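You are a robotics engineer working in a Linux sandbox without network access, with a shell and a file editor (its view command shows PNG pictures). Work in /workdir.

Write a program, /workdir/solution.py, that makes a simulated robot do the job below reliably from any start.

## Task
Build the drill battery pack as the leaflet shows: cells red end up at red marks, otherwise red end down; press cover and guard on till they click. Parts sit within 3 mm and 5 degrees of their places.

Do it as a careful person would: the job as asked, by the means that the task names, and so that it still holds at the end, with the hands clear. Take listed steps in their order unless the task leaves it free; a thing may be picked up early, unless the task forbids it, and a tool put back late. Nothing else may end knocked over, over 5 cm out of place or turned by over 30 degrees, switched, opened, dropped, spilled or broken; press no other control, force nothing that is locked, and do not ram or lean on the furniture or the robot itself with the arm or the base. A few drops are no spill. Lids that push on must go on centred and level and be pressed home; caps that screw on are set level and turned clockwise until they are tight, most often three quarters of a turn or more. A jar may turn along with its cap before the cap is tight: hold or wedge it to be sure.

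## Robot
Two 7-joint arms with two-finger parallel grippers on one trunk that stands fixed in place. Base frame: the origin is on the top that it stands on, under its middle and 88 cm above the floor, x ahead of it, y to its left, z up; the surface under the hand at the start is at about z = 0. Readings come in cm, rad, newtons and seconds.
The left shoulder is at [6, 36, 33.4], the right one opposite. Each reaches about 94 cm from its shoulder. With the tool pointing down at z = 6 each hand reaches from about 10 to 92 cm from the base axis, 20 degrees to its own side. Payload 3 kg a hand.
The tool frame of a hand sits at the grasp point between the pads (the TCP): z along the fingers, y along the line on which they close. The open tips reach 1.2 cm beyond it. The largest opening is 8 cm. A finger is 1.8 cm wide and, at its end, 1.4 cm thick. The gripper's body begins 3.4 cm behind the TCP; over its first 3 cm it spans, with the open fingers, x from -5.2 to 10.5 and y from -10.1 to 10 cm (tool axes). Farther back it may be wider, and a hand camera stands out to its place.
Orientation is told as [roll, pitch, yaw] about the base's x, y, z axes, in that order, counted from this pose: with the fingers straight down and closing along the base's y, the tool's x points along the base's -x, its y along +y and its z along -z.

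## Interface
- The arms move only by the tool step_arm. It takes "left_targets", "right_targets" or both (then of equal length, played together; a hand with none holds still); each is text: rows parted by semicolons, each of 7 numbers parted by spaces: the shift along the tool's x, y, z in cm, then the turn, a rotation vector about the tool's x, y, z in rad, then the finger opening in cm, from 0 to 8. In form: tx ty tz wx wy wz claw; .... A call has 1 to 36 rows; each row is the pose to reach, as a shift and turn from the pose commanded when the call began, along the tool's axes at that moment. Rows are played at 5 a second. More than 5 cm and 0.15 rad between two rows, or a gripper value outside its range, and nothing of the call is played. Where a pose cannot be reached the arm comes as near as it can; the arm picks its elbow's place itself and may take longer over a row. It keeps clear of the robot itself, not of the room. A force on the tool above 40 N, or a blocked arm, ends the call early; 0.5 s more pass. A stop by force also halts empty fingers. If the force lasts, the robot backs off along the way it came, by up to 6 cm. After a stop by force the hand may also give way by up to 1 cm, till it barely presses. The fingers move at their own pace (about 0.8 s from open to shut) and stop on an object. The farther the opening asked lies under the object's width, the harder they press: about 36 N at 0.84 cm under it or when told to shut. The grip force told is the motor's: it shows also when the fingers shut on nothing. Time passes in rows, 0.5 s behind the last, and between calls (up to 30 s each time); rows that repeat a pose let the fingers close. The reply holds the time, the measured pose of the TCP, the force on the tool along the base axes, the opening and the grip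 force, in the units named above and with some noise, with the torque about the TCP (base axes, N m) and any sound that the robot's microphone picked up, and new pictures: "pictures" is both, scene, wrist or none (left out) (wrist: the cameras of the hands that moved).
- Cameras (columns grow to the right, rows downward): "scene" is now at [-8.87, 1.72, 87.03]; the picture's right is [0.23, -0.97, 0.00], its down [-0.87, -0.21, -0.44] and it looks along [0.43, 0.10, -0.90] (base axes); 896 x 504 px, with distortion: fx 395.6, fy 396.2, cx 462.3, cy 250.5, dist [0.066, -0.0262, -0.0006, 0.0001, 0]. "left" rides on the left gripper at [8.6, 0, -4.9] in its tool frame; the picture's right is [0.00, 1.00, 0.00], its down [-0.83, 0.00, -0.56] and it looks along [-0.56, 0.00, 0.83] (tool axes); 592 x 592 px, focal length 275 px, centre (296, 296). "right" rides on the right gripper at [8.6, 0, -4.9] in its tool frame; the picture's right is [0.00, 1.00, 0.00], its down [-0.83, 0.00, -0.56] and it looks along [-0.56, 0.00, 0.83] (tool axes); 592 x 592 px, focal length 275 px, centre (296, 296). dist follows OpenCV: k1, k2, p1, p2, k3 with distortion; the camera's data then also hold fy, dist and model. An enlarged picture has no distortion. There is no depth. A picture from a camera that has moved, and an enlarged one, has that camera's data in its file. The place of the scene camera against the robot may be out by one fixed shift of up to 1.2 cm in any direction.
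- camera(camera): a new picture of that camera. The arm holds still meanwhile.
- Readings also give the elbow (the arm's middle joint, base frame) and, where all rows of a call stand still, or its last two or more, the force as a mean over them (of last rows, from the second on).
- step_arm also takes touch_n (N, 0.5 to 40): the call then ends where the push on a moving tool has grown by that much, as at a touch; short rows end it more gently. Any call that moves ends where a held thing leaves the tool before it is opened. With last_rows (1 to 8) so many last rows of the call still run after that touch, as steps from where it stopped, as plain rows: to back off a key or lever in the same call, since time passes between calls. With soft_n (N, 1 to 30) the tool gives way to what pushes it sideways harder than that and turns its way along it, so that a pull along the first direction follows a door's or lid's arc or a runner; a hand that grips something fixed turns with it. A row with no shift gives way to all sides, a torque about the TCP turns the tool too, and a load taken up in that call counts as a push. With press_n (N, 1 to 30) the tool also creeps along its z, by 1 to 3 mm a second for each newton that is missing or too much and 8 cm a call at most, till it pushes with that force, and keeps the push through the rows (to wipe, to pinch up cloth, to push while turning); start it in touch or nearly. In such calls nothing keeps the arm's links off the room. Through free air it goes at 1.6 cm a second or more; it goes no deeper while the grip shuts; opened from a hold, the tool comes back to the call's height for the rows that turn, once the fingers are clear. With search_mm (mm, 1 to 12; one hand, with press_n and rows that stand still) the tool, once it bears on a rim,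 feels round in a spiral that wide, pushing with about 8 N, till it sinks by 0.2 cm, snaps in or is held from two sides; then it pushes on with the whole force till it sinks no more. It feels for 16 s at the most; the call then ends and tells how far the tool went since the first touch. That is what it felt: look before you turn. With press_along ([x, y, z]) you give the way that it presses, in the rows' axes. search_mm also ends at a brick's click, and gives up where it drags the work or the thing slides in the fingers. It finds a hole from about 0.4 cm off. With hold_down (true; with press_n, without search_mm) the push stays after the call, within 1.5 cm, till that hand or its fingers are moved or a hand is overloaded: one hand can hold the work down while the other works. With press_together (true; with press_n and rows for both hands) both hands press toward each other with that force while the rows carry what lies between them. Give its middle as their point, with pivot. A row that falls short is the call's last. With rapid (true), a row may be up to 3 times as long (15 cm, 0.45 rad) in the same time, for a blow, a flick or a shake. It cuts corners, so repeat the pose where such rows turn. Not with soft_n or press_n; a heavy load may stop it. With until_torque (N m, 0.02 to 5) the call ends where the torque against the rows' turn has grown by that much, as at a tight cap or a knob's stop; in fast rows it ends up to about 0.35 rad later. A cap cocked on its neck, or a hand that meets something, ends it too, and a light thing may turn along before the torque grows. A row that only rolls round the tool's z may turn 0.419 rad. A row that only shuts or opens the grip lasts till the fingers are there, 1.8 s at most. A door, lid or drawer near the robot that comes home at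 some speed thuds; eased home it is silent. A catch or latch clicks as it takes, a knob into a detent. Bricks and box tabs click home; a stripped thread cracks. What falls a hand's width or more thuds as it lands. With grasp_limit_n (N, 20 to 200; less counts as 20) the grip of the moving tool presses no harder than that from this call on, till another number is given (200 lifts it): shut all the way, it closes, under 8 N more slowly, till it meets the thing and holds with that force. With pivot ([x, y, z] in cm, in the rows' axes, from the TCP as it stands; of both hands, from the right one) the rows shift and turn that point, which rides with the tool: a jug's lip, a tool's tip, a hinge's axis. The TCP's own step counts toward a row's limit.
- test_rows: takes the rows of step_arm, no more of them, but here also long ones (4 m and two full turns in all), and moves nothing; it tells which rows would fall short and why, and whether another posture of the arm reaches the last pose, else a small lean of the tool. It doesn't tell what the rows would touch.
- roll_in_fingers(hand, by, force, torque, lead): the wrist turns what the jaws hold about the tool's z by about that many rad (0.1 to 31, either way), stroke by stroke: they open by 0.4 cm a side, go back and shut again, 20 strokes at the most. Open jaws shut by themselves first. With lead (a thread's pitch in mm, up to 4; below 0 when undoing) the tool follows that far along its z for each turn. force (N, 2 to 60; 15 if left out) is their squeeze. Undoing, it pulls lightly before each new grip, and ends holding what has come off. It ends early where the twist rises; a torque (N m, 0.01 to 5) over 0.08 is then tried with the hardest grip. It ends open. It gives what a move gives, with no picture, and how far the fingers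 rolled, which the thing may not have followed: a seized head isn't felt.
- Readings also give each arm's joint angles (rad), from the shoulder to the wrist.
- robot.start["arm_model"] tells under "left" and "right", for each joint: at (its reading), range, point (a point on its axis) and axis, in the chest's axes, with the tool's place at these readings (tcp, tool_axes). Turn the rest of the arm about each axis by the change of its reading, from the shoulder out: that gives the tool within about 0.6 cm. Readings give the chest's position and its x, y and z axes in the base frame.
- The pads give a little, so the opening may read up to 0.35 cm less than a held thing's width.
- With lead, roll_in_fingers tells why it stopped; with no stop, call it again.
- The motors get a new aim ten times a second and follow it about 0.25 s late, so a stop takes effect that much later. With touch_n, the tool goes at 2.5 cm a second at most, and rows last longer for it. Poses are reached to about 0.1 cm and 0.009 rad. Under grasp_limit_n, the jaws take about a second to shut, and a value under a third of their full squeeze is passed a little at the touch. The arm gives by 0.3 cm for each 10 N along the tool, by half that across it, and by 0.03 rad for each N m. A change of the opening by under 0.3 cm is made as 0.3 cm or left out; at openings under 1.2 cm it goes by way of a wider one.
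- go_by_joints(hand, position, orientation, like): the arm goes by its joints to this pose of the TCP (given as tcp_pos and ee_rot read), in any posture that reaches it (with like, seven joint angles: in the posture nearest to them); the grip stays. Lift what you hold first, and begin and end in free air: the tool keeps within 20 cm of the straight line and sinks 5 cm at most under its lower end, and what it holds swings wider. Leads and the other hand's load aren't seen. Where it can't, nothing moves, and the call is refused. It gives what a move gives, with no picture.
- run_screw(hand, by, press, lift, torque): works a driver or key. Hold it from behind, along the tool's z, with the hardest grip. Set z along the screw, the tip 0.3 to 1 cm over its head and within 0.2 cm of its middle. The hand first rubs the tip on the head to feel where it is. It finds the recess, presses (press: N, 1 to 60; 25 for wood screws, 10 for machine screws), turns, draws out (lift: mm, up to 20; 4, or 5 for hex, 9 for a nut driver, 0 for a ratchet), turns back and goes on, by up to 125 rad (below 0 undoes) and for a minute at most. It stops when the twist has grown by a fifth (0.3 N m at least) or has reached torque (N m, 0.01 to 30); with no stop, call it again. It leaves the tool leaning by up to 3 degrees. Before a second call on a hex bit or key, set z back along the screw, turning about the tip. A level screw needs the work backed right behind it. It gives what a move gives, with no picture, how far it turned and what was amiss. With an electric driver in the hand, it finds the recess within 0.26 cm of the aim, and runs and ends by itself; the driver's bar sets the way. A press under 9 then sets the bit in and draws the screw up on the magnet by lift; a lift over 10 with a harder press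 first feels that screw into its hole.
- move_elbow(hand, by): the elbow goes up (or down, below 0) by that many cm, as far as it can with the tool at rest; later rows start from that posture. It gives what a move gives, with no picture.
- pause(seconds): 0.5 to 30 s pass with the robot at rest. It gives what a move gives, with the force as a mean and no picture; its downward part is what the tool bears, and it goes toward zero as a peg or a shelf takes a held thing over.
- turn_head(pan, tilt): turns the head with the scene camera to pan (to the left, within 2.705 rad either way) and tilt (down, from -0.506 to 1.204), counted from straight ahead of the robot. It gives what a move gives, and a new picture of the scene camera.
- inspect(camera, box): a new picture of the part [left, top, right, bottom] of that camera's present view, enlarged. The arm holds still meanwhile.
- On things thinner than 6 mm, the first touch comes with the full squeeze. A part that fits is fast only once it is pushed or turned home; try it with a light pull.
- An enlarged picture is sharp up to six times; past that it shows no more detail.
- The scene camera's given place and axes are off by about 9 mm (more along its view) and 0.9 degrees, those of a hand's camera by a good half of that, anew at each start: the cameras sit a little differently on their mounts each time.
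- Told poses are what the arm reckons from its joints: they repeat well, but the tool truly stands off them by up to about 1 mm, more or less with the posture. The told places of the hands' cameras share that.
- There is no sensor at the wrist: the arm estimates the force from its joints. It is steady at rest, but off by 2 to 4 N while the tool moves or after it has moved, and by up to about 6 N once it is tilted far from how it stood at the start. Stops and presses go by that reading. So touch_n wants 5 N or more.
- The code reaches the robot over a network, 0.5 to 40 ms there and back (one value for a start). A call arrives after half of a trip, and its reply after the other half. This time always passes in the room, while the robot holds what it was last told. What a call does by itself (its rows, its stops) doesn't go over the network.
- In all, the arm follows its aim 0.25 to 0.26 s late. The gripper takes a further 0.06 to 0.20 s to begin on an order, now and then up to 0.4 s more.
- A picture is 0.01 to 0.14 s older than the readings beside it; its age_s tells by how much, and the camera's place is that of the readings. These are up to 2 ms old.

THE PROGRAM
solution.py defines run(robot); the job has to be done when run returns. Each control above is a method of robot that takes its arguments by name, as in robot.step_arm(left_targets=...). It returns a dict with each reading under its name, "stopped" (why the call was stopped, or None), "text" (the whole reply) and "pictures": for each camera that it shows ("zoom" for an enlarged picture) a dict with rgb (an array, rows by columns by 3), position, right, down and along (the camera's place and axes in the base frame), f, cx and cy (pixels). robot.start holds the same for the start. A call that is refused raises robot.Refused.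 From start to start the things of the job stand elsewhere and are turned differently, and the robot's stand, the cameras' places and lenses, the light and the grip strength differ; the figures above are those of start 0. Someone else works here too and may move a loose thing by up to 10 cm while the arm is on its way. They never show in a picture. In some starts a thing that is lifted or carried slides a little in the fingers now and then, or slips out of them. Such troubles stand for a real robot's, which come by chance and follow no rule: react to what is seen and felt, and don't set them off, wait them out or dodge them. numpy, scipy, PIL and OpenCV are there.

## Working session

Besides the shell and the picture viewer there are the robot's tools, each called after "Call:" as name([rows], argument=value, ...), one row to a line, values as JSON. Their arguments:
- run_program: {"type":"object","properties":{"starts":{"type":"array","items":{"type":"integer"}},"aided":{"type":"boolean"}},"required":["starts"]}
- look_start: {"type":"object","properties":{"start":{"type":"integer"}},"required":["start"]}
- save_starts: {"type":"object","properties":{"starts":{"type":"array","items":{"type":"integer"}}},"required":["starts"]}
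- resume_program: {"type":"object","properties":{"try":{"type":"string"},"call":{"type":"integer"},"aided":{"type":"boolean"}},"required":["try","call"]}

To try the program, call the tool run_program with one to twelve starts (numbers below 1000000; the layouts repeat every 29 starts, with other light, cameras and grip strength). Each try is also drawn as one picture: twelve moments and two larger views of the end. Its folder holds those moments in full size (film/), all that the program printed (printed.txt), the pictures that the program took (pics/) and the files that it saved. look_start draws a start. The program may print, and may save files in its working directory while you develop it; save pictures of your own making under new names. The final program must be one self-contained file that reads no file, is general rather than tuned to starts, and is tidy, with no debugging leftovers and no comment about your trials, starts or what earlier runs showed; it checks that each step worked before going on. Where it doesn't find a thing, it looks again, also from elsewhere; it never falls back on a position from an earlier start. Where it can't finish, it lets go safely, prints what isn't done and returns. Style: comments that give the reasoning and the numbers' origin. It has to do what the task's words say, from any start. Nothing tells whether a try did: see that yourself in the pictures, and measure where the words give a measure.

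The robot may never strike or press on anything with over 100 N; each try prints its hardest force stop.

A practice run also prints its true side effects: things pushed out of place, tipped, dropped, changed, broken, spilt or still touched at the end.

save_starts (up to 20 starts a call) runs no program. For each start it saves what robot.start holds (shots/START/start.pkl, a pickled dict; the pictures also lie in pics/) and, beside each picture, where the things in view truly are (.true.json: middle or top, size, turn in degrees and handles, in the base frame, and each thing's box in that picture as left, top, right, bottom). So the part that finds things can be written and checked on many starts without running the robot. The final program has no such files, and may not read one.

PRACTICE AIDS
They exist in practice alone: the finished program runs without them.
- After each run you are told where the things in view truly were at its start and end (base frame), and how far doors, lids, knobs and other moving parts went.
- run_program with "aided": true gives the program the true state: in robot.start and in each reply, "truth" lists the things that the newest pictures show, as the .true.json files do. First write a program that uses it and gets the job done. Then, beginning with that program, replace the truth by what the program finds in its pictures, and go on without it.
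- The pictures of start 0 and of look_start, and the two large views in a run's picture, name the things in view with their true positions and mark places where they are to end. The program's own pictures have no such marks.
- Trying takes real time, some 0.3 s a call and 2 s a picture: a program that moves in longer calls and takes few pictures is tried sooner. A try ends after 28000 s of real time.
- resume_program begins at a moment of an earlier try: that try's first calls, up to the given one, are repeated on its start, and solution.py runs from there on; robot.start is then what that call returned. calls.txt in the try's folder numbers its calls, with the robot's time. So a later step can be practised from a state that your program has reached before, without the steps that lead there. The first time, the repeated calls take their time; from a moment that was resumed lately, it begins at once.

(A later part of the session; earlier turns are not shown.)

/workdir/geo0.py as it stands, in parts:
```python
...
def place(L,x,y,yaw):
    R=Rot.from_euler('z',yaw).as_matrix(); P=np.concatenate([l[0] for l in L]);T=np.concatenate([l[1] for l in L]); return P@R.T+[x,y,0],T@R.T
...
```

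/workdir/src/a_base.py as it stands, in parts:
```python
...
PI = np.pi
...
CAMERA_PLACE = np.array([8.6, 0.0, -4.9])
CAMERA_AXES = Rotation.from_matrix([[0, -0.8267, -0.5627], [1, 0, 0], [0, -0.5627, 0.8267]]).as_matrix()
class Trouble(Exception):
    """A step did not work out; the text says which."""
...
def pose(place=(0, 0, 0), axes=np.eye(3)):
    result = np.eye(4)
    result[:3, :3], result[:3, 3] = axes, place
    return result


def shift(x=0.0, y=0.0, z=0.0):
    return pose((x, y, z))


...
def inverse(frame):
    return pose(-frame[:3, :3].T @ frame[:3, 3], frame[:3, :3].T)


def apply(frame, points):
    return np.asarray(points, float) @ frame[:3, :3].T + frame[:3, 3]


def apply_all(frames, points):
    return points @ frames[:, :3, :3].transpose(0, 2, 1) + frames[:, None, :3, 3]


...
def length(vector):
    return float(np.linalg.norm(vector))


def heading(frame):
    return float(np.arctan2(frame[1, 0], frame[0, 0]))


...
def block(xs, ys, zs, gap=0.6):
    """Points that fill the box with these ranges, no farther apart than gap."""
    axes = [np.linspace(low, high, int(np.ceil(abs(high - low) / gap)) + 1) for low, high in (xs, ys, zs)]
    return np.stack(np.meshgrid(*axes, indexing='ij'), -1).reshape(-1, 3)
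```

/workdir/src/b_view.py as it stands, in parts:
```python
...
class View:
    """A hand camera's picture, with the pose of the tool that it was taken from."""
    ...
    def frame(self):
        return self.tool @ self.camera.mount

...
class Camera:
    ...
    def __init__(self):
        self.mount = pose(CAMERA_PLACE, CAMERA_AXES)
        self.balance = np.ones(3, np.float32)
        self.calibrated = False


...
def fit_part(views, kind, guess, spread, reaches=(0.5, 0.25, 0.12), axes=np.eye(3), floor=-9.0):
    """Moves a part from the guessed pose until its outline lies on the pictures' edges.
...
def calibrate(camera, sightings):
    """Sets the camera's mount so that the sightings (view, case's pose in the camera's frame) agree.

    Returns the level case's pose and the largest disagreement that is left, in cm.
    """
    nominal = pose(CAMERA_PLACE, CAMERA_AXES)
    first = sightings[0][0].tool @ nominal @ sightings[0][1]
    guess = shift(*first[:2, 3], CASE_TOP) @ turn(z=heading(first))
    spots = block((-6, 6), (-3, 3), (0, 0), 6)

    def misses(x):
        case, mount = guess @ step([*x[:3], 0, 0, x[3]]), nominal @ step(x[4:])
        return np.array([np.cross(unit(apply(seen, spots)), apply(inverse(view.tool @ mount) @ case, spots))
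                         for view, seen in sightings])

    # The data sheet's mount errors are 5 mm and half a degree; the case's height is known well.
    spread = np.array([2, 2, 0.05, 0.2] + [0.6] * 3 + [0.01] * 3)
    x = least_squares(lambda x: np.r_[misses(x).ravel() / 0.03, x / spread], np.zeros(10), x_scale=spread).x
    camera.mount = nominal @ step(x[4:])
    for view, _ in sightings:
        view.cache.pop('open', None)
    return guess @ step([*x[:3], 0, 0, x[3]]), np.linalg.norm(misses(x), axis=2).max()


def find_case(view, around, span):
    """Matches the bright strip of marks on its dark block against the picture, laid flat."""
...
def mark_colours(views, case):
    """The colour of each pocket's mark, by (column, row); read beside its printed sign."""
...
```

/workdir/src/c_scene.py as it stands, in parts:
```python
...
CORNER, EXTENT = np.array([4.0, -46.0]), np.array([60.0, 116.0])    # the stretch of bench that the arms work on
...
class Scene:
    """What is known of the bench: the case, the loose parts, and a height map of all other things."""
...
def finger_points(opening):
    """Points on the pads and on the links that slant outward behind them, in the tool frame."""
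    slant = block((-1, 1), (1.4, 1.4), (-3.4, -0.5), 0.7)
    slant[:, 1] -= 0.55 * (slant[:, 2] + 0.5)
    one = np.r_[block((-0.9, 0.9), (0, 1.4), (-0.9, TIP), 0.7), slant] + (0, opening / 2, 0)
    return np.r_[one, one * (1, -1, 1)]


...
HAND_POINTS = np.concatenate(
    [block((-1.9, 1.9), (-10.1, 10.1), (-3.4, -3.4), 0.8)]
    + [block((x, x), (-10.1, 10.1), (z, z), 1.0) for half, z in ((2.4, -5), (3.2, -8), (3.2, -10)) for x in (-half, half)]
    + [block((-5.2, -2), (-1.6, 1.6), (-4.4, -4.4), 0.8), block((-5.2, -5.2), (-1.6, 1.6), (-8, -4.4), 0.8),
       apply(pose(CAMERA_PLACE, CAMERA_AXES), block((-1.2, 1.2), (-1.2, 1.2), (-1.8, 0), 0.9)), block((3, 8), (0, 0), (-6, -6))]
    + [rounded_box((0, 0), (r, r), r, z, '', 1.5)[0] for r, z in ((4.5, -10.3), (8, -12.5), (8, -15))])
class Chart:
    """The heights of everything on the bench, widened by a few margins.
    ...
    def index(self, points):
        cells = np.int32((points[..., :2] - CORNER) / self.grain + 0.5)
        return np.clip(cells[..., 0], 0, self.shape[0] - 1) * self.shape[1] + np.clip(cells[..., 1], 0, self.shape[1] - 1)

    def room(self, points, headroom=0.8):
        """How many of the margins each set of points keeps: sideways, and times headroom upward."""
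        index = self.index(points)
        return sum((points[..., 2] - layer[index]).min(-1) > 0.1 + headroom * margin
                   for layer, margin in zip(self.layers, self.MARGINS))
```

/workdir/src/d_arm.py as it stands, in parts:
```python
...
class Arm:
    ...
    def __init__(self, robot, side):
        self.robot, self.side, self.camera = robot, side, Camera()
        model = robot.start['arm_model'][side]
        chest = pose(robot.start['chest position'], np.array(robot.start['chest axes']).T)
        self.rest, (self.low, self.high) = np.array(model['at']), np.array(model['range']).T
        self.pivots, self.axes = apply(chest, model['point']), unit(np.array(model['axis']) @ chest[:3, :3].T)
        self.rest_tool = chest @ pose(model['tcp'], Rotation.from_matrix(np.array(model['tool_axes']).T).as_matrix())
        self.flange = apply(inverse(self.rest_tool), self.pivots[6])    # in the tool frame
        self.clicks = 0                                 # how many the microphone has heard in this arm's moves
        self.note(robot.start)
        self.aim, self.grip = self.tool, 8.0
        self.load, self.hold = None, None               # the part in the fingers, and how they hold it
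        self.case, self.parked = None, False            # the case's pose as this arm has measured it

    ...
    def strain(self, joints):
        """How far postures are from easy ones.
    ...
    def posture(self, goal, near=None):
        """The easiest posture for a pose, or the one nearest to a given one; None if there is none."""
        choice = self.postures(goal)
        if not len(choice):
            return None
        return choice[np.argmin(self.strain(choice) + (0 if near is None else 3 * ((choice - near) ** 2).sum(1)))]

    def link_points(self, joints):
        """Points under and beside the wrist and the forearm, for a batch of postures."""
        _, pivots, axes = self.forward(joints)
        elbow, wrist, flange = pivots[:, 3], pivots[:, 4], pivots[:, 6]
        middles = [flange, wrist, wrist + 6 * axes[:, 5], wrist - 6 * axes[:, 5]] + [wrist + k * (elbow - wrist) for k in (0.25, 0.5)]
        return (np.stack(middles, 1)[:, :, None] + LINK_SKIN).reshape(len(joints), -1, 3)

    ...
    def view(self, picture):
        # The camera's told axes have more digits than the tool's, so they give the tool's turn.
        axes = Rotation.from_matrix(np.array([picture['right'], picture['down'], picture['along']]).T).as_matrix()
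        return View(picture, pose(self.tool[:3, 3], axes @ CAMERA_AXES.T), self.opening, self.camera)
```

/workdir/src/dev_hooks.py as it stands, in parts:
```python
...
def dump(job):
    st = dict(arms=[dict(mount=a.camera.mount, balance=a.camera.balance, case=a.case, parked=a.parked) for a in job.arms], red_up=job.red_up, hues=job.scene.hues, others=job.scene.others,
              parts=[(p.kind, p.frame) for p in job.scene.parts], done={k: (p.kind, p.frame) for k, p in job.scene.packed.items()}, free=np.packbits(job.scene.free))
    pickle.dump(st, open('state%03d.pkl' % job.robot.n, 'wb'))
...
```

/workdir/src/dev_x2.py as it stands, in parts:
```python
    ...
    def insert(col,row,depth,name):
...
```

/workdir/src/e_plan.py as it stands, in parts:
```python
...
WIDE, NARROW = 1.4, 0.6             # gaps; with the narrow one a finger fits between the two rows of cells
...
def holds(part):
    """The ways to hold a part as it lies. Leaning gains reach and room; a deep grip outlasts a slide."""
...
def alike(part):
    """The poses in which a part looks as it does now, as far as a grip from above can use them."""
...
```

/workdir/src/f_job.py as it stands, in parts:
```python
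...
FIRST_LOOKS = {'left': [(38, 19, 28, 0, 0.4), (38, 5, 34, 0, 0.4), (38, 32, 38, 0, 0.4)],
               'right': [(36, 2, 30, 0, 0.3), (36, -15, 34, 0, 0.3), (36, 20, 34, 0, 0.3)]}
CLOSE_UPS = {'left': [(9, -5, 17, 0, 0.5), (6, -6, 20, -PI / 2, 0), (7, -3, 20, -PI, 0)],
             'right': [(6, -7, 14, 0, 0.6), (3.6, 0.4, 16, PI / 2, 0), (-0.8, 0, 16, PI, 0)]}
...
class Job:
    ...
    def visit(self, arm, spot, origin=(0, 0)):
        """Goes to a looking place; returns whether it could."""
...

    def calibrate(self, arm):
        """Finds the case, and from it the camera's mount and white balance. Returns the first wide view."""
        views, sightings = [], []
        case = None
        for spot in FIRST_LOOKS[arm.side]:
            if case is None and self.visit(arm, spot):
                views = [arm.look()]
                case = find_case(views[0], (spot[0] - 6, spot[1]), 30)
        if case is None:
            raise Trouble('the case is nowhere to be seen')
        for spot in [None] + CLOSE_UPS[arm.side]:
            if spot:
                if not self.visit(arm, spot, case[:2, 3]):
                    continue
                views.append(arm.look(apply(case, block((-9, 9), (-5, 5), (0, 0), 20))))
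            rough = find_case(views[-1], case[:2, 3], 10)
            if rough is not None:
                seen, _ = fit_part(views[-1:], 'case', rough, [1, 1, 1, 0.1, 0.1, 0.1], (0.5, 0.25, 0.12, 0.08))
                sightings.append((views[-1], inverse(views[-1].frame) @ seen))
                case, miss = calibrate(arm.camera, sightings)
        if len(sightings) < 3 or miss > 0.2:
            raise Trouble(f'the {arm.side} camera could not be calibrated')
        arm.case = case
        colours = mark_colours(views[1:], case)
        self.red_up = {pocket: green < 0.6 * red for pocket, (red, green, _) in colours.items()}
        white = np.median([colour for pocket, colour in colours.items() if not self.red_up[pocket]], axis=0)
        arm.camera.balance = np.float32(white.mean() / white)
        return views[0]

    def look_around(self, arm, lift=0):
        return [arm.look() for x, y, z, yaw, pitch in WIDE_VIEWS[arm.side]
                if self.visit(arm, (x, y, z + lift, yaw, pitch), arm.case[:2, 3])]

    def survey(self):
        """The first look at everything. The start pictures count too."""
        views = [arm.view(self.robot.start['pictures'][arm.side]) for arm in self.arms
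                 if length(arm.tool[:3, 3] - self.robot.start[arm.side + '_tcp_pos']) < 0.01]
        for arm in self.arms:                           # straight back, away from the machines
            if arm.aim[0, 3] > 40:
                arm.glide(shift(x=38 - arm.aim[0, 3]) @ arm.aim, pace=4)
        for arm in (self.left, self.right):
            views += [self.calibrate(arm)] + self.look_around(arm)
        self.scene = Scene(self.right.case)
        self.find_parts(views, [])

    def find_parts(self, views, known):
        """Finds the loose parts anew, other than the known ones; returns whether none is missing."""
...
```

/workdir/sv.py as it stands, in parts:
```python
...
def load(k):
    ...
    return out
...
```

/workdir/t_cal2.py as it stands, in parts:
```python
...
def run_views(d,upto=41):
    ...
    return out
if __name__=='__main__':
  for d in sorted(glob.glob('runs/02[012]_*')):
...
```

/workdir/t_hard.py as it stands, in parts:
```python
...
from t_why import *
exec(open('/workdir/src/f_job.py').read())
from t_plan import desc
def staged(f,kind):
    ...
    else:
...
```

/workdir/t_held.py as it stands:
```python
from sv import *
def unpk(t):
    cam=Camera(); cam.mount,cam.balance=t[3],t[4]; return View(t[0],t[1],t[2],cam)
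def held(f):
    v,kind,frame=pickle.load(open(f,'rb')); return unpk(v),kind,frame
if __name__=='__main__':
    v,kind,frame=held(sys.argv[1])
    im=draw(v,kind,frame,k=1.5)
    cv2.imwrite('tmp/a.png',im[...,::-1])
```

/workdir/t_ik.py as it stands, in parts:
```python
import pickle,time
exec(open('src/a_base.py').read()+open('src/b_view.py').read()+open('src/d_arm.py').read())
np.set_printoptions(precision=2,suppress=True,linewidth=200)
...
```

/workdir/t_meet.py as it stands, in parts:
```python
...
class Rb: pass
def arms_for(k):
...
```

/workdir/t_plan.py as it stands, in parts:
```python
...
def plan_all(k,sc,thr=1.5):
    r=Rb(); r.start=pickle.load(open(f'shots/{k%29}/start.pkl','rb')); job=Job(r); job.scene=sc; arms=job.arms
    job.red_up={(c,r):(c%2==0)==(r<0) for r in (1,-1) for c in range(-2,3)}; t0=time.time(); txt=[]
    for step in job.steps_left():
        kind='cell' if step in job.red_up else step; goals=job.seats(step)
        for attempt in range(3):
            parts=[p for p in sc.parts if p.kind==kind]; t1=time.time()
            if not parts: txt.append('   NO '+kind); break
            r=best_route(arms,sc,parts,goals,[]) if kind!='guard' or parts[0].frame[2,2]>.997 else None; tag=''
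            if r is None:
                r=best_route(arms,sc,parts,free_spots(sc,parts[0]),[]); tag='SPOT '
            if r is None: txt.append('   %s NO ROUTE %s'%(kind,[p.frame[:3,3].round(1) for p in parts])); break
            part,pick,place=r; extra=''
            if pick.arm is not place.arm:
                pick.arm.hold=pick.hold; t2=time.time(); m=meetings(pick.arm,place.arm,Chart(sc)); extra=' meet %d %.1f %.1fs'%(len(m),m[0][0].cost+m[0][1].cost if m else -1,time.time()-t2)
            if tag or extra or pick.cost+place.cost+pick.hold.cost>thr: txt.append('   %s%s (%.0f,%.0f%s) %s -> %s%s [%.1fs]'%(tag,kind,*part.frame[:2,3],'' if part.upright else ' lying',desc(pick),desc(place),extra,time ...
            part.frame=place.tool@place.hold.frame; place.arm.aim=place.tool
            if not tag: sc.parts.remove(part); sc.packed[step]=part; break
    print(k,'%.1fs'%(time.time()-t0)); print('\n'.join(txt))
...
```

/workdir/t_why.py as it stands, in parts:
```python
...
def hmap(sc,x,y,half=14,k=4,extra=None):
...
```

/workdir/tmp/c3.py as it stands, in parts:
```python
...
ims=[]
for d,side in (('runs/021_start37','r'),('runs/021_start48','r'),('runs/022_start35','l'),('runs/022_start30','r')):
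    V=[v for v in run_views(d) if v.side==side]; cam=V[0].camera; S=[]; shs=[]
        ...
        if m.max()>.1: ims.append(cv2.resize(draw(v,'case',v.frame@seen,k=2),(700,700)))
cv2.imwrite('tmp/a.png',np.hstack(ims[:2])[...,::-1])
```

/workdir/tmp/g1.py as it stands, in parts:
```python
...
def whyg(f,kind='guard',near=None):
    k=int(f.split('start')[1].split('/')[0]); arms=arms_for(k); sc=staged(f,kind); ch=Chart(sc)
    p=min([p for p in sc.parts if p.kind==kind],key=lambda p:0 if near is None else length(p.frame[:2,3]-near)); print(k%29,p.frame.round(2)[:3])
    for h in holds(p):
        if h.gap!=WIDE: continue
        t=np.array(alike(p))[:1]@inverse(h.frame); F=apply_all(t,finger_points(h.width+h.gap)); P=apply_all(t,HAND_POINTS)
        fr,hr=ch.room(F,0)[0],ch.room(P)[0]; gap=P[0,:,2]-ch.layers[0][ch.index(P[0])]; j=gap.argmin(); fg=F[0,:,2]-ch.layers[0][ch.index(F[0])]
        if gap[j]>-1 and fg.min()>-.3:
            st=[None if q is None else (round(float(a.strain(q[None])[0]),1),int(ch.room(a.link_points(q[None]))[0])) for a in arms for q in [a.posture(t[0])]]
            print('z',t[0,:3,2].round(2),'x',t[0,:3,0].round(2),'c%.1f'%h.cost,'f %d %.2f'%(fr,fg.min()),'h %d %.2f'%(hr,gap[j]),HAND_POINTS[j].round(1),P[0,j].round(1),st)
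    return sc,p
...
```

```bash
cd /workdir && python - <<'E'
s=open('src/b_view.py').read()
s=s.replace("""    Returns the level case's pose and the largest disagreement that is left, in cm.
""","""    Returns the level case's pose and the typical disagreement that is left, in cm.
""")
s=s.replace("""    x = least_squares(lambda x: np.r_[misses(x).ravel() / 0.03, x / spread], np.zeros(10), x_scale=spread).x
""","""    x = least_squares(lambda x: np.r_[np.arcsinh(misses(x).ravel() / 0.03), x / spread], np.zeros(10), x_scale=spread).x
""")
s=s.replace("""    # The data sheet's mount errors are 5 mm and half a degree; the case's height is known well.
""","""    # The data sheet's mount errors are 5 mm and half a degree; the case's height is known well.
    # A good sighting is right to 0.03, and arcsinh keeps a bad one from counting for much more.
""")
s=s.replace("np.linalg.norm(misses(x), axis=2).max()","np.median(np.linalg.norm(misses(x), axis=2))")
s=s.replace("        self.calibrated = False\n","")
open('src/b_view.py','w').write(s)
s=open('src/f_job.py').read()
old=s[s.index("    def calibrate(self, arm):"):s.index("    def look_around(")]
new='''    def calibrate(self, arm):
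        """Finds the case, and from it the camera's mount and white balance. Returns the wide views taken.

        The close-ups give the mount's place. Its roll shows best in the wide views, which lie far apart.
        """
        for spot in FIRST_LOOKS[arm.side]:
            if arm.case is None and self.visit(arm, spot):
                first = arm.look()
                arm.case = find_case(first, (spot[0] - 6, spot[1]), 30)
        if arm.case is None:
            raise Trouble('the case is nowhere to be seen')
        sightings, misses = [], []

        def sight(view):
            rough = find_case(view, arm.case[:2, 3], 10)
            if rough is not None:
                seen, share = fit_part([view], 'case', rough, [1, 1, 1, 0.1, 0.1, 0.1], (0.5, 0.25, 0.12, 0.08))
                if share > 0.7:
                    sightings.append((view, inverse(view.frame) @ seen))
                    arm.case, miss = calibrate(arm.camera, sightings)
                    misses.append(miss)
            return view

        sight(first)
        close = [sight(arm.look(apply(arm.case, block((-9, 9), (-5, 5), (0, 0), 20))))
                 for spot in CLOSE_UPS[arm.side] if self.visit(arm, spot, arm.case[:2, 3])]
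        wide = [first] + [sight(view) for view in self.look_around(arm)]
        if len(close) < 2 or len(sightings) < 4 or misses[-1] > 0.12:
            raise Trouble(f'the {arm.side} camera could not be calibrated')
        colours = mark_colours(close, arm.case)
        self.red_up = {pocket: green < 0.6 * red for pocket, (red, green, _) in colours.items()}
        white = np.median([colour for pocket, colour in colours.items() if not self.red_up[pocket]], axis=0)
        arm.camera.balance = np.float32(white.mean() / white)
        return wide

'''
s=s.replace(old,new).replace("views += [self.calibrate(arm)] + self.look_around(arm)","views += self.calibrate(arm)")
open('src/f_job.py','w').write(s)
E
cat > t_sv.py <<'E'
# replays surveys offline through Job.survey; saves tmp/st/start<K>/state.pkl
from t_cal2 import *
exec(open('/workdir/src/f_job.py').read())
_settle=Scene.settle; SH=[]
def settle(s,views,kind,guess):
    r=_settle(s,views,kind,guess); SH.append((kind[:2],round(r[1],2))); return r
Scene.settle=settle
def replay(d):
    k=int(d.split('start')[1]); r=Rb(); r.start=pickle.load(open(f'shots/{k%29}/start.pkl','rb')); job=Job(r); vs=run_views(d); t0=time.time()
    first=[]
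    for arm in job.arms:
        f=f'{d}/pics/000_{arm.side}.json'; p=json.load(open(f)); p['rgb']=np.array(Image.open(f[:-4]+'png').convert('RGB'))
        axes=Rotation.from_matrix(np.array([p['right'],p['down'],p['along']]).T).as_matrix()@CAMERA_AXES.T
        first.append(View(p,pose(p['position']-axes@CAMERA_PLACE,axes),8,arm.camera))
        def look(points=None,arm=arm):
            v=vs.pop(0); assert v.side==arm.side[0]; v.camera=arm.camera; return v
        arm.look=look
    job.visit=lambda *a:True; SH.clear()
    views=first+job.calibrate(job.left)+job.calibrate(job.right)
    job.scene=Scene(job.right.case); ok=job.find_parts(views,[])
    print(k,k%29,ok,[round((heading(a.case)+PI/2)*1e3,1) for a in job.arms],' '.join('%s%.2f'%(a if a!='ce' else '',b) for a,b in SH),'%.0fs'%(time.time()-t0),flush=True)
    st=dict(arms=[dict(mount=a.camera.mount, balance=a.camera.balance, case=a.case, parked=a.parked) for a in job.arms], red_up=job.red_up, hues=job.scene.hues, others=job.scene.others,
              parts=[(p.kind, p.frame) for p in job.scene.parts], done={}, free=np.packbits(job.scene.free))
    os.makedirs(f'tmp/st/start{k}',exist_ok=True); pickle.dump(st,open(f'tmp/st/start{k}/state.pkl','wb'))
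    return job,views
if __name__=='__main__':
    for d in sys.argv[1:]: replay(d)
E
(python t_sv.py runs/02[01]_* > tmp/o1.txt &  python t_sv.py runs/022_* > tmp/o2.txt; wait); cat tmp/o1.txt tmp/o2.txt
```

```text
0 0 True [1.0, 0.8] co0.85 pl0.86 gu0.82 0.92 0.85 0.93 0.72 0.83 0.84 0.83 0.89 0.81 0.83 14s
2 2 True [-0.9, -0.6] co0.87 pl0.95 gu0.85 0.85 0.89 0.82 0.71 0.80 0.84 0.86 0.88 0.77 0.71 11s
32 3 True [0.6, 1.0] co0.89 pl0.97 gu0.78 0.87 0.87 0.84 0.84 0.86 0.77 0.85 0.66 0.80 0.79 12s
37 8 True [0.6, -2.8] co0.75 pl0.82 gu0.72 0.77 0.83 0.82 0.78 0.78 0.83 0.72 0.74 0.63 0.80 12s
38 9 True [2.4, -1.7] co0.82 pl0.87 gu0.80 0.85 0.82 0.84 0.64 0.80 0.82 0.83 0.77 0.83 0.77 13s
39 10 True [-0.3, 2.8] co0.83 pl0.82 gu0.69 0.84 0.80 0.82 0.82 0.68 0.65 0.70 0.72 0.70 0.60 12s
40 11 True [1.7, -0.6] co0.85 pl0.97 gu0.85 0.84 0.87 0.82 0.86 0.88 0.83 0.89 0.92 0.88 0.87 10s
42 13 True [0.9, -0.4] co0.82 pl0.92 gu0.85 0.70 0.92 0.90 0.82 0.85 0.83 0.63 0.73 0.72 0.77 11s
48 19 True [1.3, -0.4] co0.89 pl0.93 gu0.90 0.76 0.83 0.89 0.58 0.79 0.83 0.82 0.84 0.70 0.83 10s
55 26 True [0.2, -0.8] co0.88 pl0.93 gu0.82 0.81 0.74 0.73 0.82 0.79 0.61 0.70 0.69 0.72 0.78 13s
30 1 True [0.1, -0.2] co0.89 pl0.98 gu0.85 0.80 0.79 0.84 0.85 0.87 0.85 0.78 0.84 0.70 0.75 11s
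34 5 True [2.0, -1.5] co0.84 pl0.90 gu0.70 0.86 0.87 0.75 0.82 0.80 0.89 0.74 0.77 0.79 0.58 14s
35 6 True [0.0, 0.2] co0.93 pl0.84 gu0.85 0.80 0.78 0.85 0.87 0.71 0.83 0.85 0.81 0.79 0.67 11s
36 7 True [-0.1, 0.8] co0.85 pl0.81 gu0.87 0.78 0.76 0.82 0.81 0.72 0.81 0.64 0.71 0.65 0.81 11s
43 14 True [-0.3, -0.6] co0.80 pl0.83 gu0.86 0.81 0.80 0.84 0.90 0.81 0.84 0.71 0.68 0.79 0.79 13s
49 20 True [1.8, -1.5] co0.77 pl0.87 gu0.75 0.83 0.87 0.90 0.84 0.68 0.88 0.82 0.81 0.74 0.81 13s
51 22 True [0.3, -0.7] co0.86 pl0.95 gu0.86 0.82 0.84 0.87 0.71 0.89 0.85 0.80 0.88 0.75 0.76 13s
52 23 True [0.6, -0.4] co0.84 pl0.85 gu0.78 0.84 0.81 0.76 0.86 0.76 0.73 0.80 0.84 0.86 0.77 11s
56 27 True [0.9, 1.4] co0.78 pl0.77 gu0.82 0.79 0.76 0.81 0.83 0.78 0.82 0.78 0.63 0.70 0.69 11s
57 28 True [0.1, 0.8] co0.83 pl0.88 gu0.85 0.84 0.87 0.85 0.80 0.77 0.78 0.59 0.70 0.76 0.76 11s
```

```bash
cd /workdir
cat > tmp/g2.py <<'E'
import sys; sys.path.insert(0,'/workdir')
from t_hard import *
ims=[]
for k,near in ((37,(29,46.5)),(42,(30,51))):
    sc=staged(f'tmp/st/start{k}/state.pkl','cell'); ch=Chart(sc); arms=arms_for(k)
    p=min(sc.parts,key=lambda p:length(p.frame[:2,3]-near)); print(k%29,p.frame[:3,3]); ims.append(hmap(sc,*near,half=16,k=3))
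    for h in holds(p):
        if h.gap!=WIDE: continue
        t=np.array(alike(p))[:1]@inverse(h.frame)
        if t[0,1,0]>0: continue
        F=apply_all(t,finger_points(h.width+h.gap)); P=apply_all(t,HAND_POINTS)
        fr,hr=ch.room(F,0)[0],ch.room(P)[0]; gap=P[0,:,2]-ch.layers[0][ch.index(P[0])]; j=gap.argmin(); fg=F[0,:,2]-ch.layers[0][ch.index(F[0])]
        if t[0,1,2]>.2:
            st=[None if q is None else (round(float(a.strain(q[None])[0]),1),int(ch.room(a.link_points(q[None]))[0])) for a in arms for q in [a.posture(t[0])]]
            print('z',t[0,:3,2].round(2),'c%.1f'%h.cost,'f %d %.2f'%(fr,fg.min()),'h %d %.2f'%(hr,gap[j]),HAND_POINTS[j].round(1),P[0,j].round(1),st)
cv2.imwrite('tmp/a.png',np.hstack(ims)[...,::-1])
E
python tmp/g2.py
```

```text
8 [28.958 46.534  1.084]
z [-0.    0.25 -0.97] c0.1 f 2 0.23 h 0 -0.58 [-5.2  1.6 -4.4] [27.3 49.1  7.2] [None, (1.1, 2)]
z [-0.    0.25 -0.97] c1.3 f 2 0.23 h 2 2.44 [ 9.6 -1.2 -4.2] [30.3 34.2  3.3] [(5.2, 2), (1.1, 3)]
z [-0.    0.25 -0.97] c1.3 f 2 0.53 h 0 -0.28 [-5.2  1.6 -4.4] [27.3 49.1  7.5] [None, (1.1, 3)]
z [-0.    0.25 -0.97] c2.5 f 2 0.53 h 2 2.74 [ 9.6 -1.2 -4.2] [30.3 34.2  3.6] [(4.8, 2), (1.1, 3)]
z [-0.    0.32 -0.95] c0.2 f 2 0.23 h 2 1.65 [ 9.6 -1.2 -4.2] [30.3 34.7  2.5] [(2.6, 3), (1.3, 4)]
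z [-0.    0.32 -0.95] c1.4 f 2 0.23 h 3 1.65 [ 9.6 -1.2 -4.2] [30.3 34.1  2.5] [(1.4, 3), (1.2, 4)]
z [-0.    0.32 -0.95] c1.4 f 2 0.53 h 2 1.95 [ 9.6 -1.2 -4.2] [30.3 34.7  2.8] [(2.4, 3), (1.2, 4)]
z [-0.    0.32 -0.95] c2.6 f 2 0.53 h 3 1.95 [ 9.6 -1.2 -4.2] [30.3 34.1  2.8] [(1.3, 3), (1.2, 4)]
z [-0.    0.41 -0.91] c0.4 f 2 0.23 h 1 0.74 [ 9.6 -1.2 -4.2] [30.3 34.6  1.6] [(0.7, 2), (1.3, 4)]
z [-0.    0.41 -0.91] c1.6 f 2 0.23 h 1 0.74 [ 9.6 -1.2 -4.2] [30.3 34.   1.6] [(0.3, 0), (1.2, 5)]
z [-0.    0.41 -0.91] c1.6 f 2 0.53 h 2 1.04 [ 9.6 -1.2 -4.2] [30.3 34.6  1.9] [(0.6, 2), (1.3, 4)]
z [-0.    0.41 -0.91] c2.8 f 2 0.53 h 2 1.04 [ 9.6 -1.2 -4.2] [30.3 34.   1.9] [(0.2, 0), (1.2, 5)]
z [-0.01  0.56 -0.83] c0.7 f 2 0.23 h 0 -1.10 [ 9.6 -1.2 -4.2] [30.3 34.6 -0.2] [(0.0, 0), (1.1, 4)]
z [-0.01  0.56 -0.83] c1.9 f 2 0.23 h 0 -1.10 [ 9.6 -1.2 -4.2] [30.3 34.  -0.2] [(0.1, 0), (1.0, 4)]
z [-0.01  0.56 -0.83] c1.9 f 2 0.53 h 0 -0.80 [ 9.6 -1.2 -4.2] [30.3 34.6  0.1] [(0.0, 0), (1.1, 4)]
z [-0.01  0.56 -0.83] c3.1 f 2 0.53 h 0 -0.80 [ 9.6 -1.2 -4.2] [30.3 34.   0.1] [(0.0, 0), (1.0, 4)]
z [-0.01  0.72 -0.7 ] c1.3 f 2 0.23 h 0 -3.12 [ 9.6 -1.2 -4.2] [30.3 35.1 -2.2] [(0.3, 0), (1.5, 4)]
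z [-0.01  0.72 -0.7 ] c2.5 f 2 0.23 h 0 -3.12 [ 9.6 -1.2 -4.2] [30.3 34.5 -2.2] [(0.3, 1), (1.6, 4)]
z [-0.01  0.72 -0.7 ] c2.5 f 2 0.53 h 0 -2.82 [ 9.6 -1.2 -4.2] [30.3 35.1 -1.9] [(0.3, 0), (1.5, 4)]
z [-0.01  0.72 -0.7 ] c3.7 f 2 0.53 h 0 -2.82 [ 9.6 -1.2 -4.2] [30.3 34.5 -1.9] [(0.3, 1), (1.7, 4)]
13 [30.229 51.157  1.114]
z [-0.    0.25 -0.97] c0.1 f 3 0.26 h 0 -0.53 [ -7.9  -1.3 -12.5] [31.4 54.4 15.7] [None, (0.8, 0)]
z [-0.    0.25 -0.97] c1.3 f 3 0.26 h 2 1.76 [ 9.6 -1.2 -4.2] [31.6 38.9  3.4] [None, (0.8, 0)]
z [-0.    0.25 -0.97] c1.3 f 3 0.56 h 0 -0.23 [ -7.9  -1.3 -12.5] [31.4 54.4 16. ] [None, (0.8, 0)]
z [-0.    0.25 -0.97] c2.5 f 3 0.56 h 2 2.06 [ 9.6 -1.2 -4.2] [31.6 38.9  3.7] [None, (0.9, 0)]
z [-0.    0.32 -0.95] c0.2 f 3 0.26 h 3 0.97 [ 9.6 -1.2 -4.2] [31.6 39.3  2.6] [None, (0.9, 0)]
z [-0.    0.32 -0.95] c1.4 f 3 0.26 h 3 0.97 [ 9.6 -1.2 -4.2] [31.6 38.7  2.6] [None, (0.9, 0)]
z [-0.    0.32 -0.95] c1.4 f 3 0.56 h 3 1.27 [ 9.6 -1.2 -4.2] [31.6 39.3  2.9] [None, (1.0, 0)]
z [-0.    0.32 -0.95] c2.6 f 3 0.56 h 4 1.27 [ 9.6 -1.2 -4.2] [31.6 38.7  2.9] [None, (1.0, 0)]
z [-0.    0.41 -0.91] c0.4 f 3 0.26 h 0 0.07 [ 9.6 -1.2 -4.2] [31.6 39.2  1.7] [None, (1.1, 0)]
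z [-0.    0.41 -0.91] c1.6 f 3 0.26 h 0 0.07 [ 9.6 -1.2 -4.2] [31.6 38.6  1.7] [None, (1.1, 0)]
z [-0.    0.41 -0.91] c1.6 f 3 0.56 h 2 0.37 [ 9.6 -1.2 -4.2] [31.6 39.2  2. ] [None, (1.2, 0)]
z [-0.    0.41 -0.91] c2.8 f 3 0.56 h 2 0.37 [ 9.6 -1.2 -4.2] [31.6 38.6  2. ] [None, (1.2, 0)]
z [-0.01  0.57 -0.83] c0.7 f 3 0.26 h 0 -1.77 [ 9.6 -1.2 -4.2] [31.6 39.2 -0.2] [None, (1.4, 5)]
z [-0.01  0.57 -0.83] c1.9 f 3 0.26 h 0 -1.77 [ 9.6 -1.2 -4.2] [31.6 38.6 -0.2] [None, (1.4, 5)]
z [-0.01  0.57 -0.83] c1.9 f 3 0.56 h 0 -1.47 [ 9.6 -1.2 -4.2] [31.6 39.2  0.1] [None, (1.5, 5)]
z [-0.01  0.57 -0.83] c3.1 f 3 0.56 h 0 -1.47 [ 9.6 -1.2 -4.2] [31.6 38.6  0.1] [None, (1.4, 5)]
z [-0.01  0.72 -0.7 ] c1.3 f 3 0.26 h 0 -3.80 [ 9.6 -1.2 -4.2] [31.6 39.8 -2.2] [(11.7, 0), (0.8, 0)]
z [-0.01  0.72 -0.7 ] c2.5 f 3 0.26 h 0 -3.80 [ 9.6 -1.2 -4.2] [31.6 39.2 -2.2] [(4.6, 0), (0.9, 3)]
z [-0.01  0.72 -0.7 ] c2.5 f 3 0.56 h 0 -3.50 [ 9.6 -1.2 -4.2] [31.6 39.8 -1.9] [(8.8, 0), (0.9, 2)]
z [-0.01  0.72 -0.7 ] c3.7 f 3 0.56 h 0 -3.50 [ 9.6 -1.2 -4.2] [31.6 39.2 -1.9] [(4.0, 0), (1.0, 4)]
```

View /workdir/tmp/a.png

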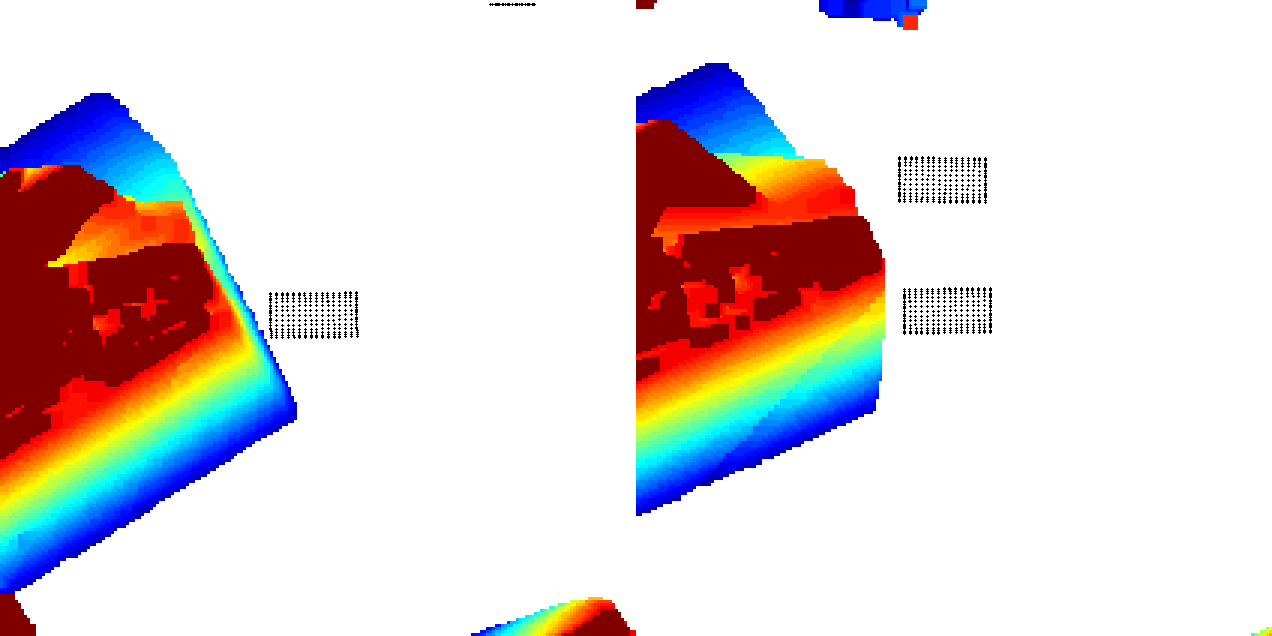

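```bash
cd /workdir && python - <<'E'
import json,glob
seen={}
for k in range(29):
    for f in glob.glob(f'shots/{k}/pics/*.true.json'):
        d=json.load(open(f))
        for t in (d if isinstance(d,list) else d.get('things',d.get('truth',[]))):
            n=t.get('name',str(t)[:20]) if isinstance(t,dict) else t
            if n not in seen: seen[n]=(k,str(t)[:230])
for n,v in seen.items(): print(v)
E
python t_hard.py tmp/st/start{37,42,48,40,0}/state.pkl
```

```text
(0, "{'name': 'pack cell', 'centre': [31.5, 50.6, 1.1], 'size': [2.2, 2.2, 4.3], 'yaw': 177.0, 'tilt': 90, 'foot_top_z': [-0.4, 2.7], 'box': [296, 222, 318, 234]}")
(0, "{'name': 'link plate', 'centre': [18.1, -5.4, 3.0], 'size': [15.4, 6.8, 4.5], 'yaw': -19.0, 'tilt': 5, 'foot_top_z': [0.0, 5.9], 'box': [492, 293, 552, 369]}")
(0, "{'name': 'pack cover', 'centre': [39.8, -9.2, 4.5], 'size': [17.1, 8.3, 7.2], 'yaw': -94.0, 'tilt': 0, 'foot_top_z': [0.9, 8.1], 'box': [514, 214, 596, 271]}")
(0, "{'name': 'contact guard', 'centre': [41.7, 4.6, 1.7], 'size': [3.4, 3.0, 1.5], 'yaw': 141.0, 'tilt': 0, 'foot_top_z': [0.9, 2.4], 'box': [489, 220, 506, 238]}")
(0, "{'name': 'tire inflator air chuck', 'centre': [54.0, 2.0, 14.3], 'size': [2.5, 2.5, 3.6], 'yaw': -90.0, 'tilt': 0, 'foot_top_z': [12.5, 16.1], 'box': [516, 149, 529, 167]}")
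(0, "{'name': 'tire inflator plug', 'centre': [69.7, 15.0, 20.0], 'size': [2.8, 3.2, 3.4], 'yaw': -90.0, 'tilt': 90, 'foot_top_z': [18.4, 21.6], 'box': [475, 71, 487, 94]}")
(0, "{'name': 'tire inflator', 'centre': [53.8, 10.0, 8.2], 'size': [22.0, 11.3, 16.3], 'yaw': -90.0, 'tilt': 0, 'foot_top_z': [0.0, 16.3], 'handles': [[54.0, 13.0, 15.5]], 'box': [440, 137, 535, 210]}")
(2, "{'name': 'ball pressurizer cap', 'centre': [65.0, 37.0, 22.8], 'size': [8.6, 8.6, 1.8], 'yaw': 90.0, 'tilt': 0, 'foot_top_z': [21.9, 23.7], 'box': [430, 210, 459, 222]}")
(4, "{'name': 'hydraulic press ram', 'centre': [57.0, 72.0, 26.8], 'moves': 'slides', 'axis': [0.0, 0.0, -1.0], 'now': 0.0, 'shut_open': [0.0, 7.0]}")
(18, "{'name': 'tire inflator start button', 'centre': [47.9, 5.0, 4.8], 'handles': [[47.5, 5.0, 4.8]], 'moves': 'slides', 'axis': [1.0, 0.0, 0.0], 'now': -0.0, 'shut_open': [0.0, 0.4], 'box': [531, 253, 537, 260]}")
(25, "{'name': 'tire inflator pressure dial', 'centre': [47.2, 15.5, 6.0], 'handles': [[46.9, 15.5, 6.0]], 'moves': 'turns', 'axis': [1.0, 0.0, 0.0], 'pivot': [48.2, 15.5, 6.0], 'now': 0.0, 'shut_open': [0.0, 120.0], 'box': [413, 216, 4")
8 cell [29.  46.5  1.1] 0.00 0 []
13 cell [30.2 51.2  1.1] 0.00 2 [('14.6', 'L c12.1 tilt0.26 yaw89', '2.5'), ('19.0', 'L c13.5 tilt0.26 yaw89 narrow', '5.5')]
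13 guard [42.9 17.2  0.9] 1.00 2 [('11.4', 'R c7.3 tilt0.65 yaw-155', '4.1'), ('11.4', 'L c7.3 tilt0.65 yaw-155', '4.1')]
19 cell [36.5 51.8  1.1] -0.00 8 [('5.2', 'L c2.6 tilt0.34 yaw91', '2.6'), ('5.6', 'L c4.2 tilt0.33 yaw92', '1.4')]
19 guard [22.2 37.1  0.9] 1.00 22 [('2.5', 'R c1.7 tilt0.45 yaw-57', '0.8'), ('2.6', 'R c1.8 tilt0.45 yaw123', '0.8')]
11 cell [34.5 46.8  1.1] 0.00 15 [('3.1', 'L c1.7 tilt0.33 yaw87', '1.4'), ('3.7', 'L c2.4 tilt0.25 yaw87', '1.3')]
11 guard [35.8  0.7  0.9] 1.00 24 [('3.9', 'L c3.6 tilt0.25 yaw-8', '0.2'), ('3.9', 'R c3.6 tilt0.25 yaw-8', '0.2')]
0 cell [31.5 50.7  1.1] 0.00 11 [('3.0', 'L c1.6 tilt0.34 yaw86', '1.4'), ('3.5', 'L c2.1 tilt0.26 yaw86', '1.3')]
0 guard [41.7  4.6  1. ] 1.00 6 [('7.2', 'R c6.4 tilt0.45 yaw141', '0.8'), ('8.6', 'R c6.4 tilt0.45 yaw141', '2.2')]
```

```bash
cd /workdir && cat > tmp/g3.py <<'E'
import sys; sys.path.insert(0,'/workdir')
from t_sv import *
from t_why import hmap
ims=[]
for d,near in (('runs/021_start37',(29,46.5)),('runs/021_start42',(30,51))):
    Scene.LEVELS=52
    job,views=replay(d); sc=job.scene; ims.append(hmap(sc,*near,half=16,k=3))
    i,j=((np.array(near)-CORNER)/sc.GRAIN).astype(int); print(sc.others[i-21:i+50:7,j+14:j+90:7])
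    sc.parts=[p for p in sc.parts if p.kind!='cell' or not p.upright]; ch=Chart(sc)
    p=min(sc.parts,key=lambda p:length(p.frame[:2,3]-near))
    for h in holds(p):
        t=np.array(alike(p))[:1]@inverse(h.frame)
        if h.gap!=WIDE or t[0,1,0]>0 or not .2<t[0,1,2]<.45: continue
        a=job.left; q=a.posture(t[0]); line=[q]
        for r in (4,7,12,16,25): line.append(None if line[-1] is None else a.posture(shift(z=r)@t[0],line[-1]))
        print(t[0,:3,2].round(2),'%.1f'%h.cost,ch.room(apply_all(t,HAND_POINTS)),ch.room(a.link_points(q[None])),[None if x is None else round(float(a.strain(x[None])[0]),1) for x in line],q.round(1))
cv2.imwrite('tmp/a.png',np.hstack(ims)[...,::-1])
E
python tmp/g3.py
```

```text
37 8 True [0.6, -2.8] co0.75 pl0.82 gu0.72 0.77 0.83 0.82 0.78 0.78 0.83 0.72 0.74 0.63 0.80 11s
[[ 6.25  9.25 10.75 11.75 13.25 15.25 16.75 18.25 19.75 21.25 22.75]
 [ 2.25 11.25 12.75 14.75 15.25 17.75 18.75 20.25 22.25 23.25 25.25]
 [ 0.    9.25 15.75 17.25 18.25 20.25 20.25 23.25 24.25 33.   25.75]
 [ 0.    3.25 16.25 19.25 20.75 22.75 23.75 25.25 33.   33.   33.  ]
 [ 0.    0.    9.75 21.25 23.75 24.75 25.75 33.   33.   33.   33.  ]
 [ 0.    0.    0.   16.75 33.   33.   33.   33.   33.   33.   33.  ]
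 [ 0.    0.    0.    9.75 24.25 33.   33.   33.   33.   33.   33.  ]
 [ 0.    0.    0.    0.   17.25 25.75 33.   33.   33.   33.   33.  ]
 [ 0.    0.    0.    0.    9.75 24.75 33.   33.   33.   33.   33.  ]
 [ 0.    0.    0.    0.    6.25  8.25 33.   33.   33.   33.   33.  ]
 [ 0.    0.    0.    0.    0.    7.25 33.   33.   33.   25.75 25.25]]
[-0.    0.25 -0.97] 0.1 [0] [0] [1.1, 1.1, 1.1, 3.3, None, None] [ 0.7  0.5 -0.5  2.7  2.3 -0.  -0.5]
[-0.    0.25 -0.97] 1.3 [0] [0] [1.1, 1.1, 1.1, 4.0, None, None] [ 0.7  0.5 -0.5  2.8  2.3 -0.  -0.4]
[-0.    0.25 -0.97] 1.3 [0] [0] [1.1, 1.1, 1.1, 4.1, None, None] [ 0.7  0.5 -0.5  2.7  2.3 -0.  -0.5]
[-0.    0.25 -0.97] 2.5 [0] [0] [1.1, 1.1, 1.1, 3.7, None, None] [ 0.7  0.5 -0.5  2.8  2.3 -0.  -0.4]
[-0.    0.32 -0.95] 0.2 [0] [0] [1.3, 1.2, 1.3, 4.1, None, None] [ 0.9  0.6 -0.6  2.7  2.3 -0.  -0.4]
[-0.    0.32 -0.95] 1.4 [0] [0] [1.2, 1.2, 1.3, 4.2, None, None] [ 0.9  0.6 -0.5  2.7  2.3 -0.  -0.3]
[-0.    0.32 -0.95] 1.4 [0] [0] [1.2, 1.2, 1.3, 4.5, None, None] [ 0.9  0.6 -0.6  2.8  2.3 -0.  -0.4]
[-0.    0.32 -0.95] 2.6 [0] [0] [1.2, 1.2, 1.3, 4.5, None, None] [ 0.9  0.6 -0.5  2.8  2.3 -0.  -0.3]
[-0.    0.41 -0.91] 0.4 [0] [0] [1.3, 1.3, 1.4, 4.9, None, None] [ 1.   0.7 -0.6  2.8  2.2 -0.  -0.2]
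[-0.    0.41 -0.91] 1.6 [0] [0] [1.2, 1.3, 1.5, 5.0, None, None] [ 1.   0.7 -0.6  2.8  2.2 -0.  -0.1]
[-0.    0.41 -0.91] 1.6 [0] [0] [1.3, 1.3, 1.5, 5.3, None, None] [ 1.   0.6 -0.6  2.7  2.3 -0.  -0.2]
[-0.    0.41 -0.91] 2.8 [0] [0] [1.2, 1.3, 1.5, 5.4, None, None] [ 1.   0.6 -0.6  2.8  2.2 -0.1 -0.2]
42 13 True [0.9, -0.4] co0.82 pl0.92 gu0.85 0.70 0.92 0.90 0.82 0.85 0.83 0.63 0.73 0.72 0.77 10s
[[ 0.    0.    5.75  6.75  7.75  8.75  9.75 11.25 12.25 13.25 14.75]
 [ 0.    0.    8.25  9.25  9.75 11.25 12.75 13.75 14.75 15.75 16.75]
 [ 0.    0.   10.75 11.25 12.75 13.75 15.25 16.25 17.25 18.25 19.75]
 [ 0.    0.   12.75 14.25 15.75 16.25 17.75 18.75 19.75 21.25 23.75]
 [ 0.    0.   15.75 16.75 17.75 17.75 19.75 18.75 22.75 25.25 33.  ]
 [ 0.    0.   18.25 19.25 19.75 21.75 21.75 25.75 33.   33.   33.  ]
 [ 0.    0.   20.75 21.75 22.75 24.25 33.   33.   33.   33.   33.  ]
 [ 0.    0.   21.75 21.25 25.75 33.   33.   33.   33.   33.   33.  ]
 [ 0.    0.   20.25 19.75 19.25 33.   25.75 33.   33.   33.   33.  ]
 [ 0.    0.    0.   17.75 17.25 33.   33.   33.   33.   33.   33.  ]
 [ 0.    0.    0.    0.   15.25 14.25 33.   33.   33.   33.   33.  ]]
[-0.    0.25 -0.97] 0.1 [0] [0] [0.8, 1.9, 2.5, 5.1, 12.0, 8.8] [-0.4  0.3 -0.3  2.8 -2.   0.1 -3.3]
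[-0.    0.25 -0.97] 1.3 [2] [0] [0.8, 1.9, 2.6, 5.2, None, None] [-0.4  0.3 -0.2  2.8 -2.   0.2 -3.3]
[-0.    0.25 -0.97] 1.3 [0] [0] [0.8, 2.0, 2.6, 5.3, None, None] [-0.3  0.3 -0.3  2.8 -2.   0.1 -3.3]
[-0.    0.25 -0.97] 2.5 [2] [0] [0.9, 2.0, 2.6, 5.4, None, None] [-0.3  0.3 -0.3  2.8 -2.   0.1 -3.3]
[-0.    0.32 -0.95] 0.2 [3] [0] [0.9, 2.1, 2.7, 4.8, 9.2, 8.9] [-0.3  0.3 -0.2  2.8 -2.   0.2 -3.3]
[-0.    0.32 -0.95] 1.4 [3] [0] [0.9, 2.1, 2.7, 4.9, 9.6, 9.1] [-0.2  0.3 -0.3  2.8 -2.   0.2 -3.2]
[-0.    0.32 -0.95] 1.4 [3] [0] [1.0, 2.2, 2.8, 5.0, 10.0, 8.8] [-0.2  0.3 -0.3  2.8 -2.   0.2 -3.3]
[-0.    0.32 -0.95] 2.6 [4] [0] [1.0, 2.2, 2.8, 5.1, 10.5, 9.0] [-0.3  0.3 -0.3  2.8 -2.   0.2 -3.3]
[-0.    0.41 -0.91] 0.4 [0] [0] [1.1, 5.0, 3.2, 5.0, 8.2, 7.3] [-0.3  0.3 -0.2  2.8 -2.   0.3 -3.2]
[-0.    0.41 -0.91] 1.6 [0] [0] [1.1, 5.1, 3.2, 5.1, 8.4, 8.4] [-0.1  0.3 -0.4  2.8 -1.9  0.3 -3.2]
[-0.    0.41 -0.91] 1.6 [2] [0] [1.2, 6.1, 3.7, 4.9, 7.4, 13.9] [-0.2  0.3 -0.3  2.8 -1.9  0.3 -3.2]
[-0.    0.41 -0.91] 2.8 [2] [1] [1.2, 2.5, 3.0, 5.0, 8.9, 7.3] [-0.2  0.2 -0.3  2.8 -1.9  0.3 -3.2]
```

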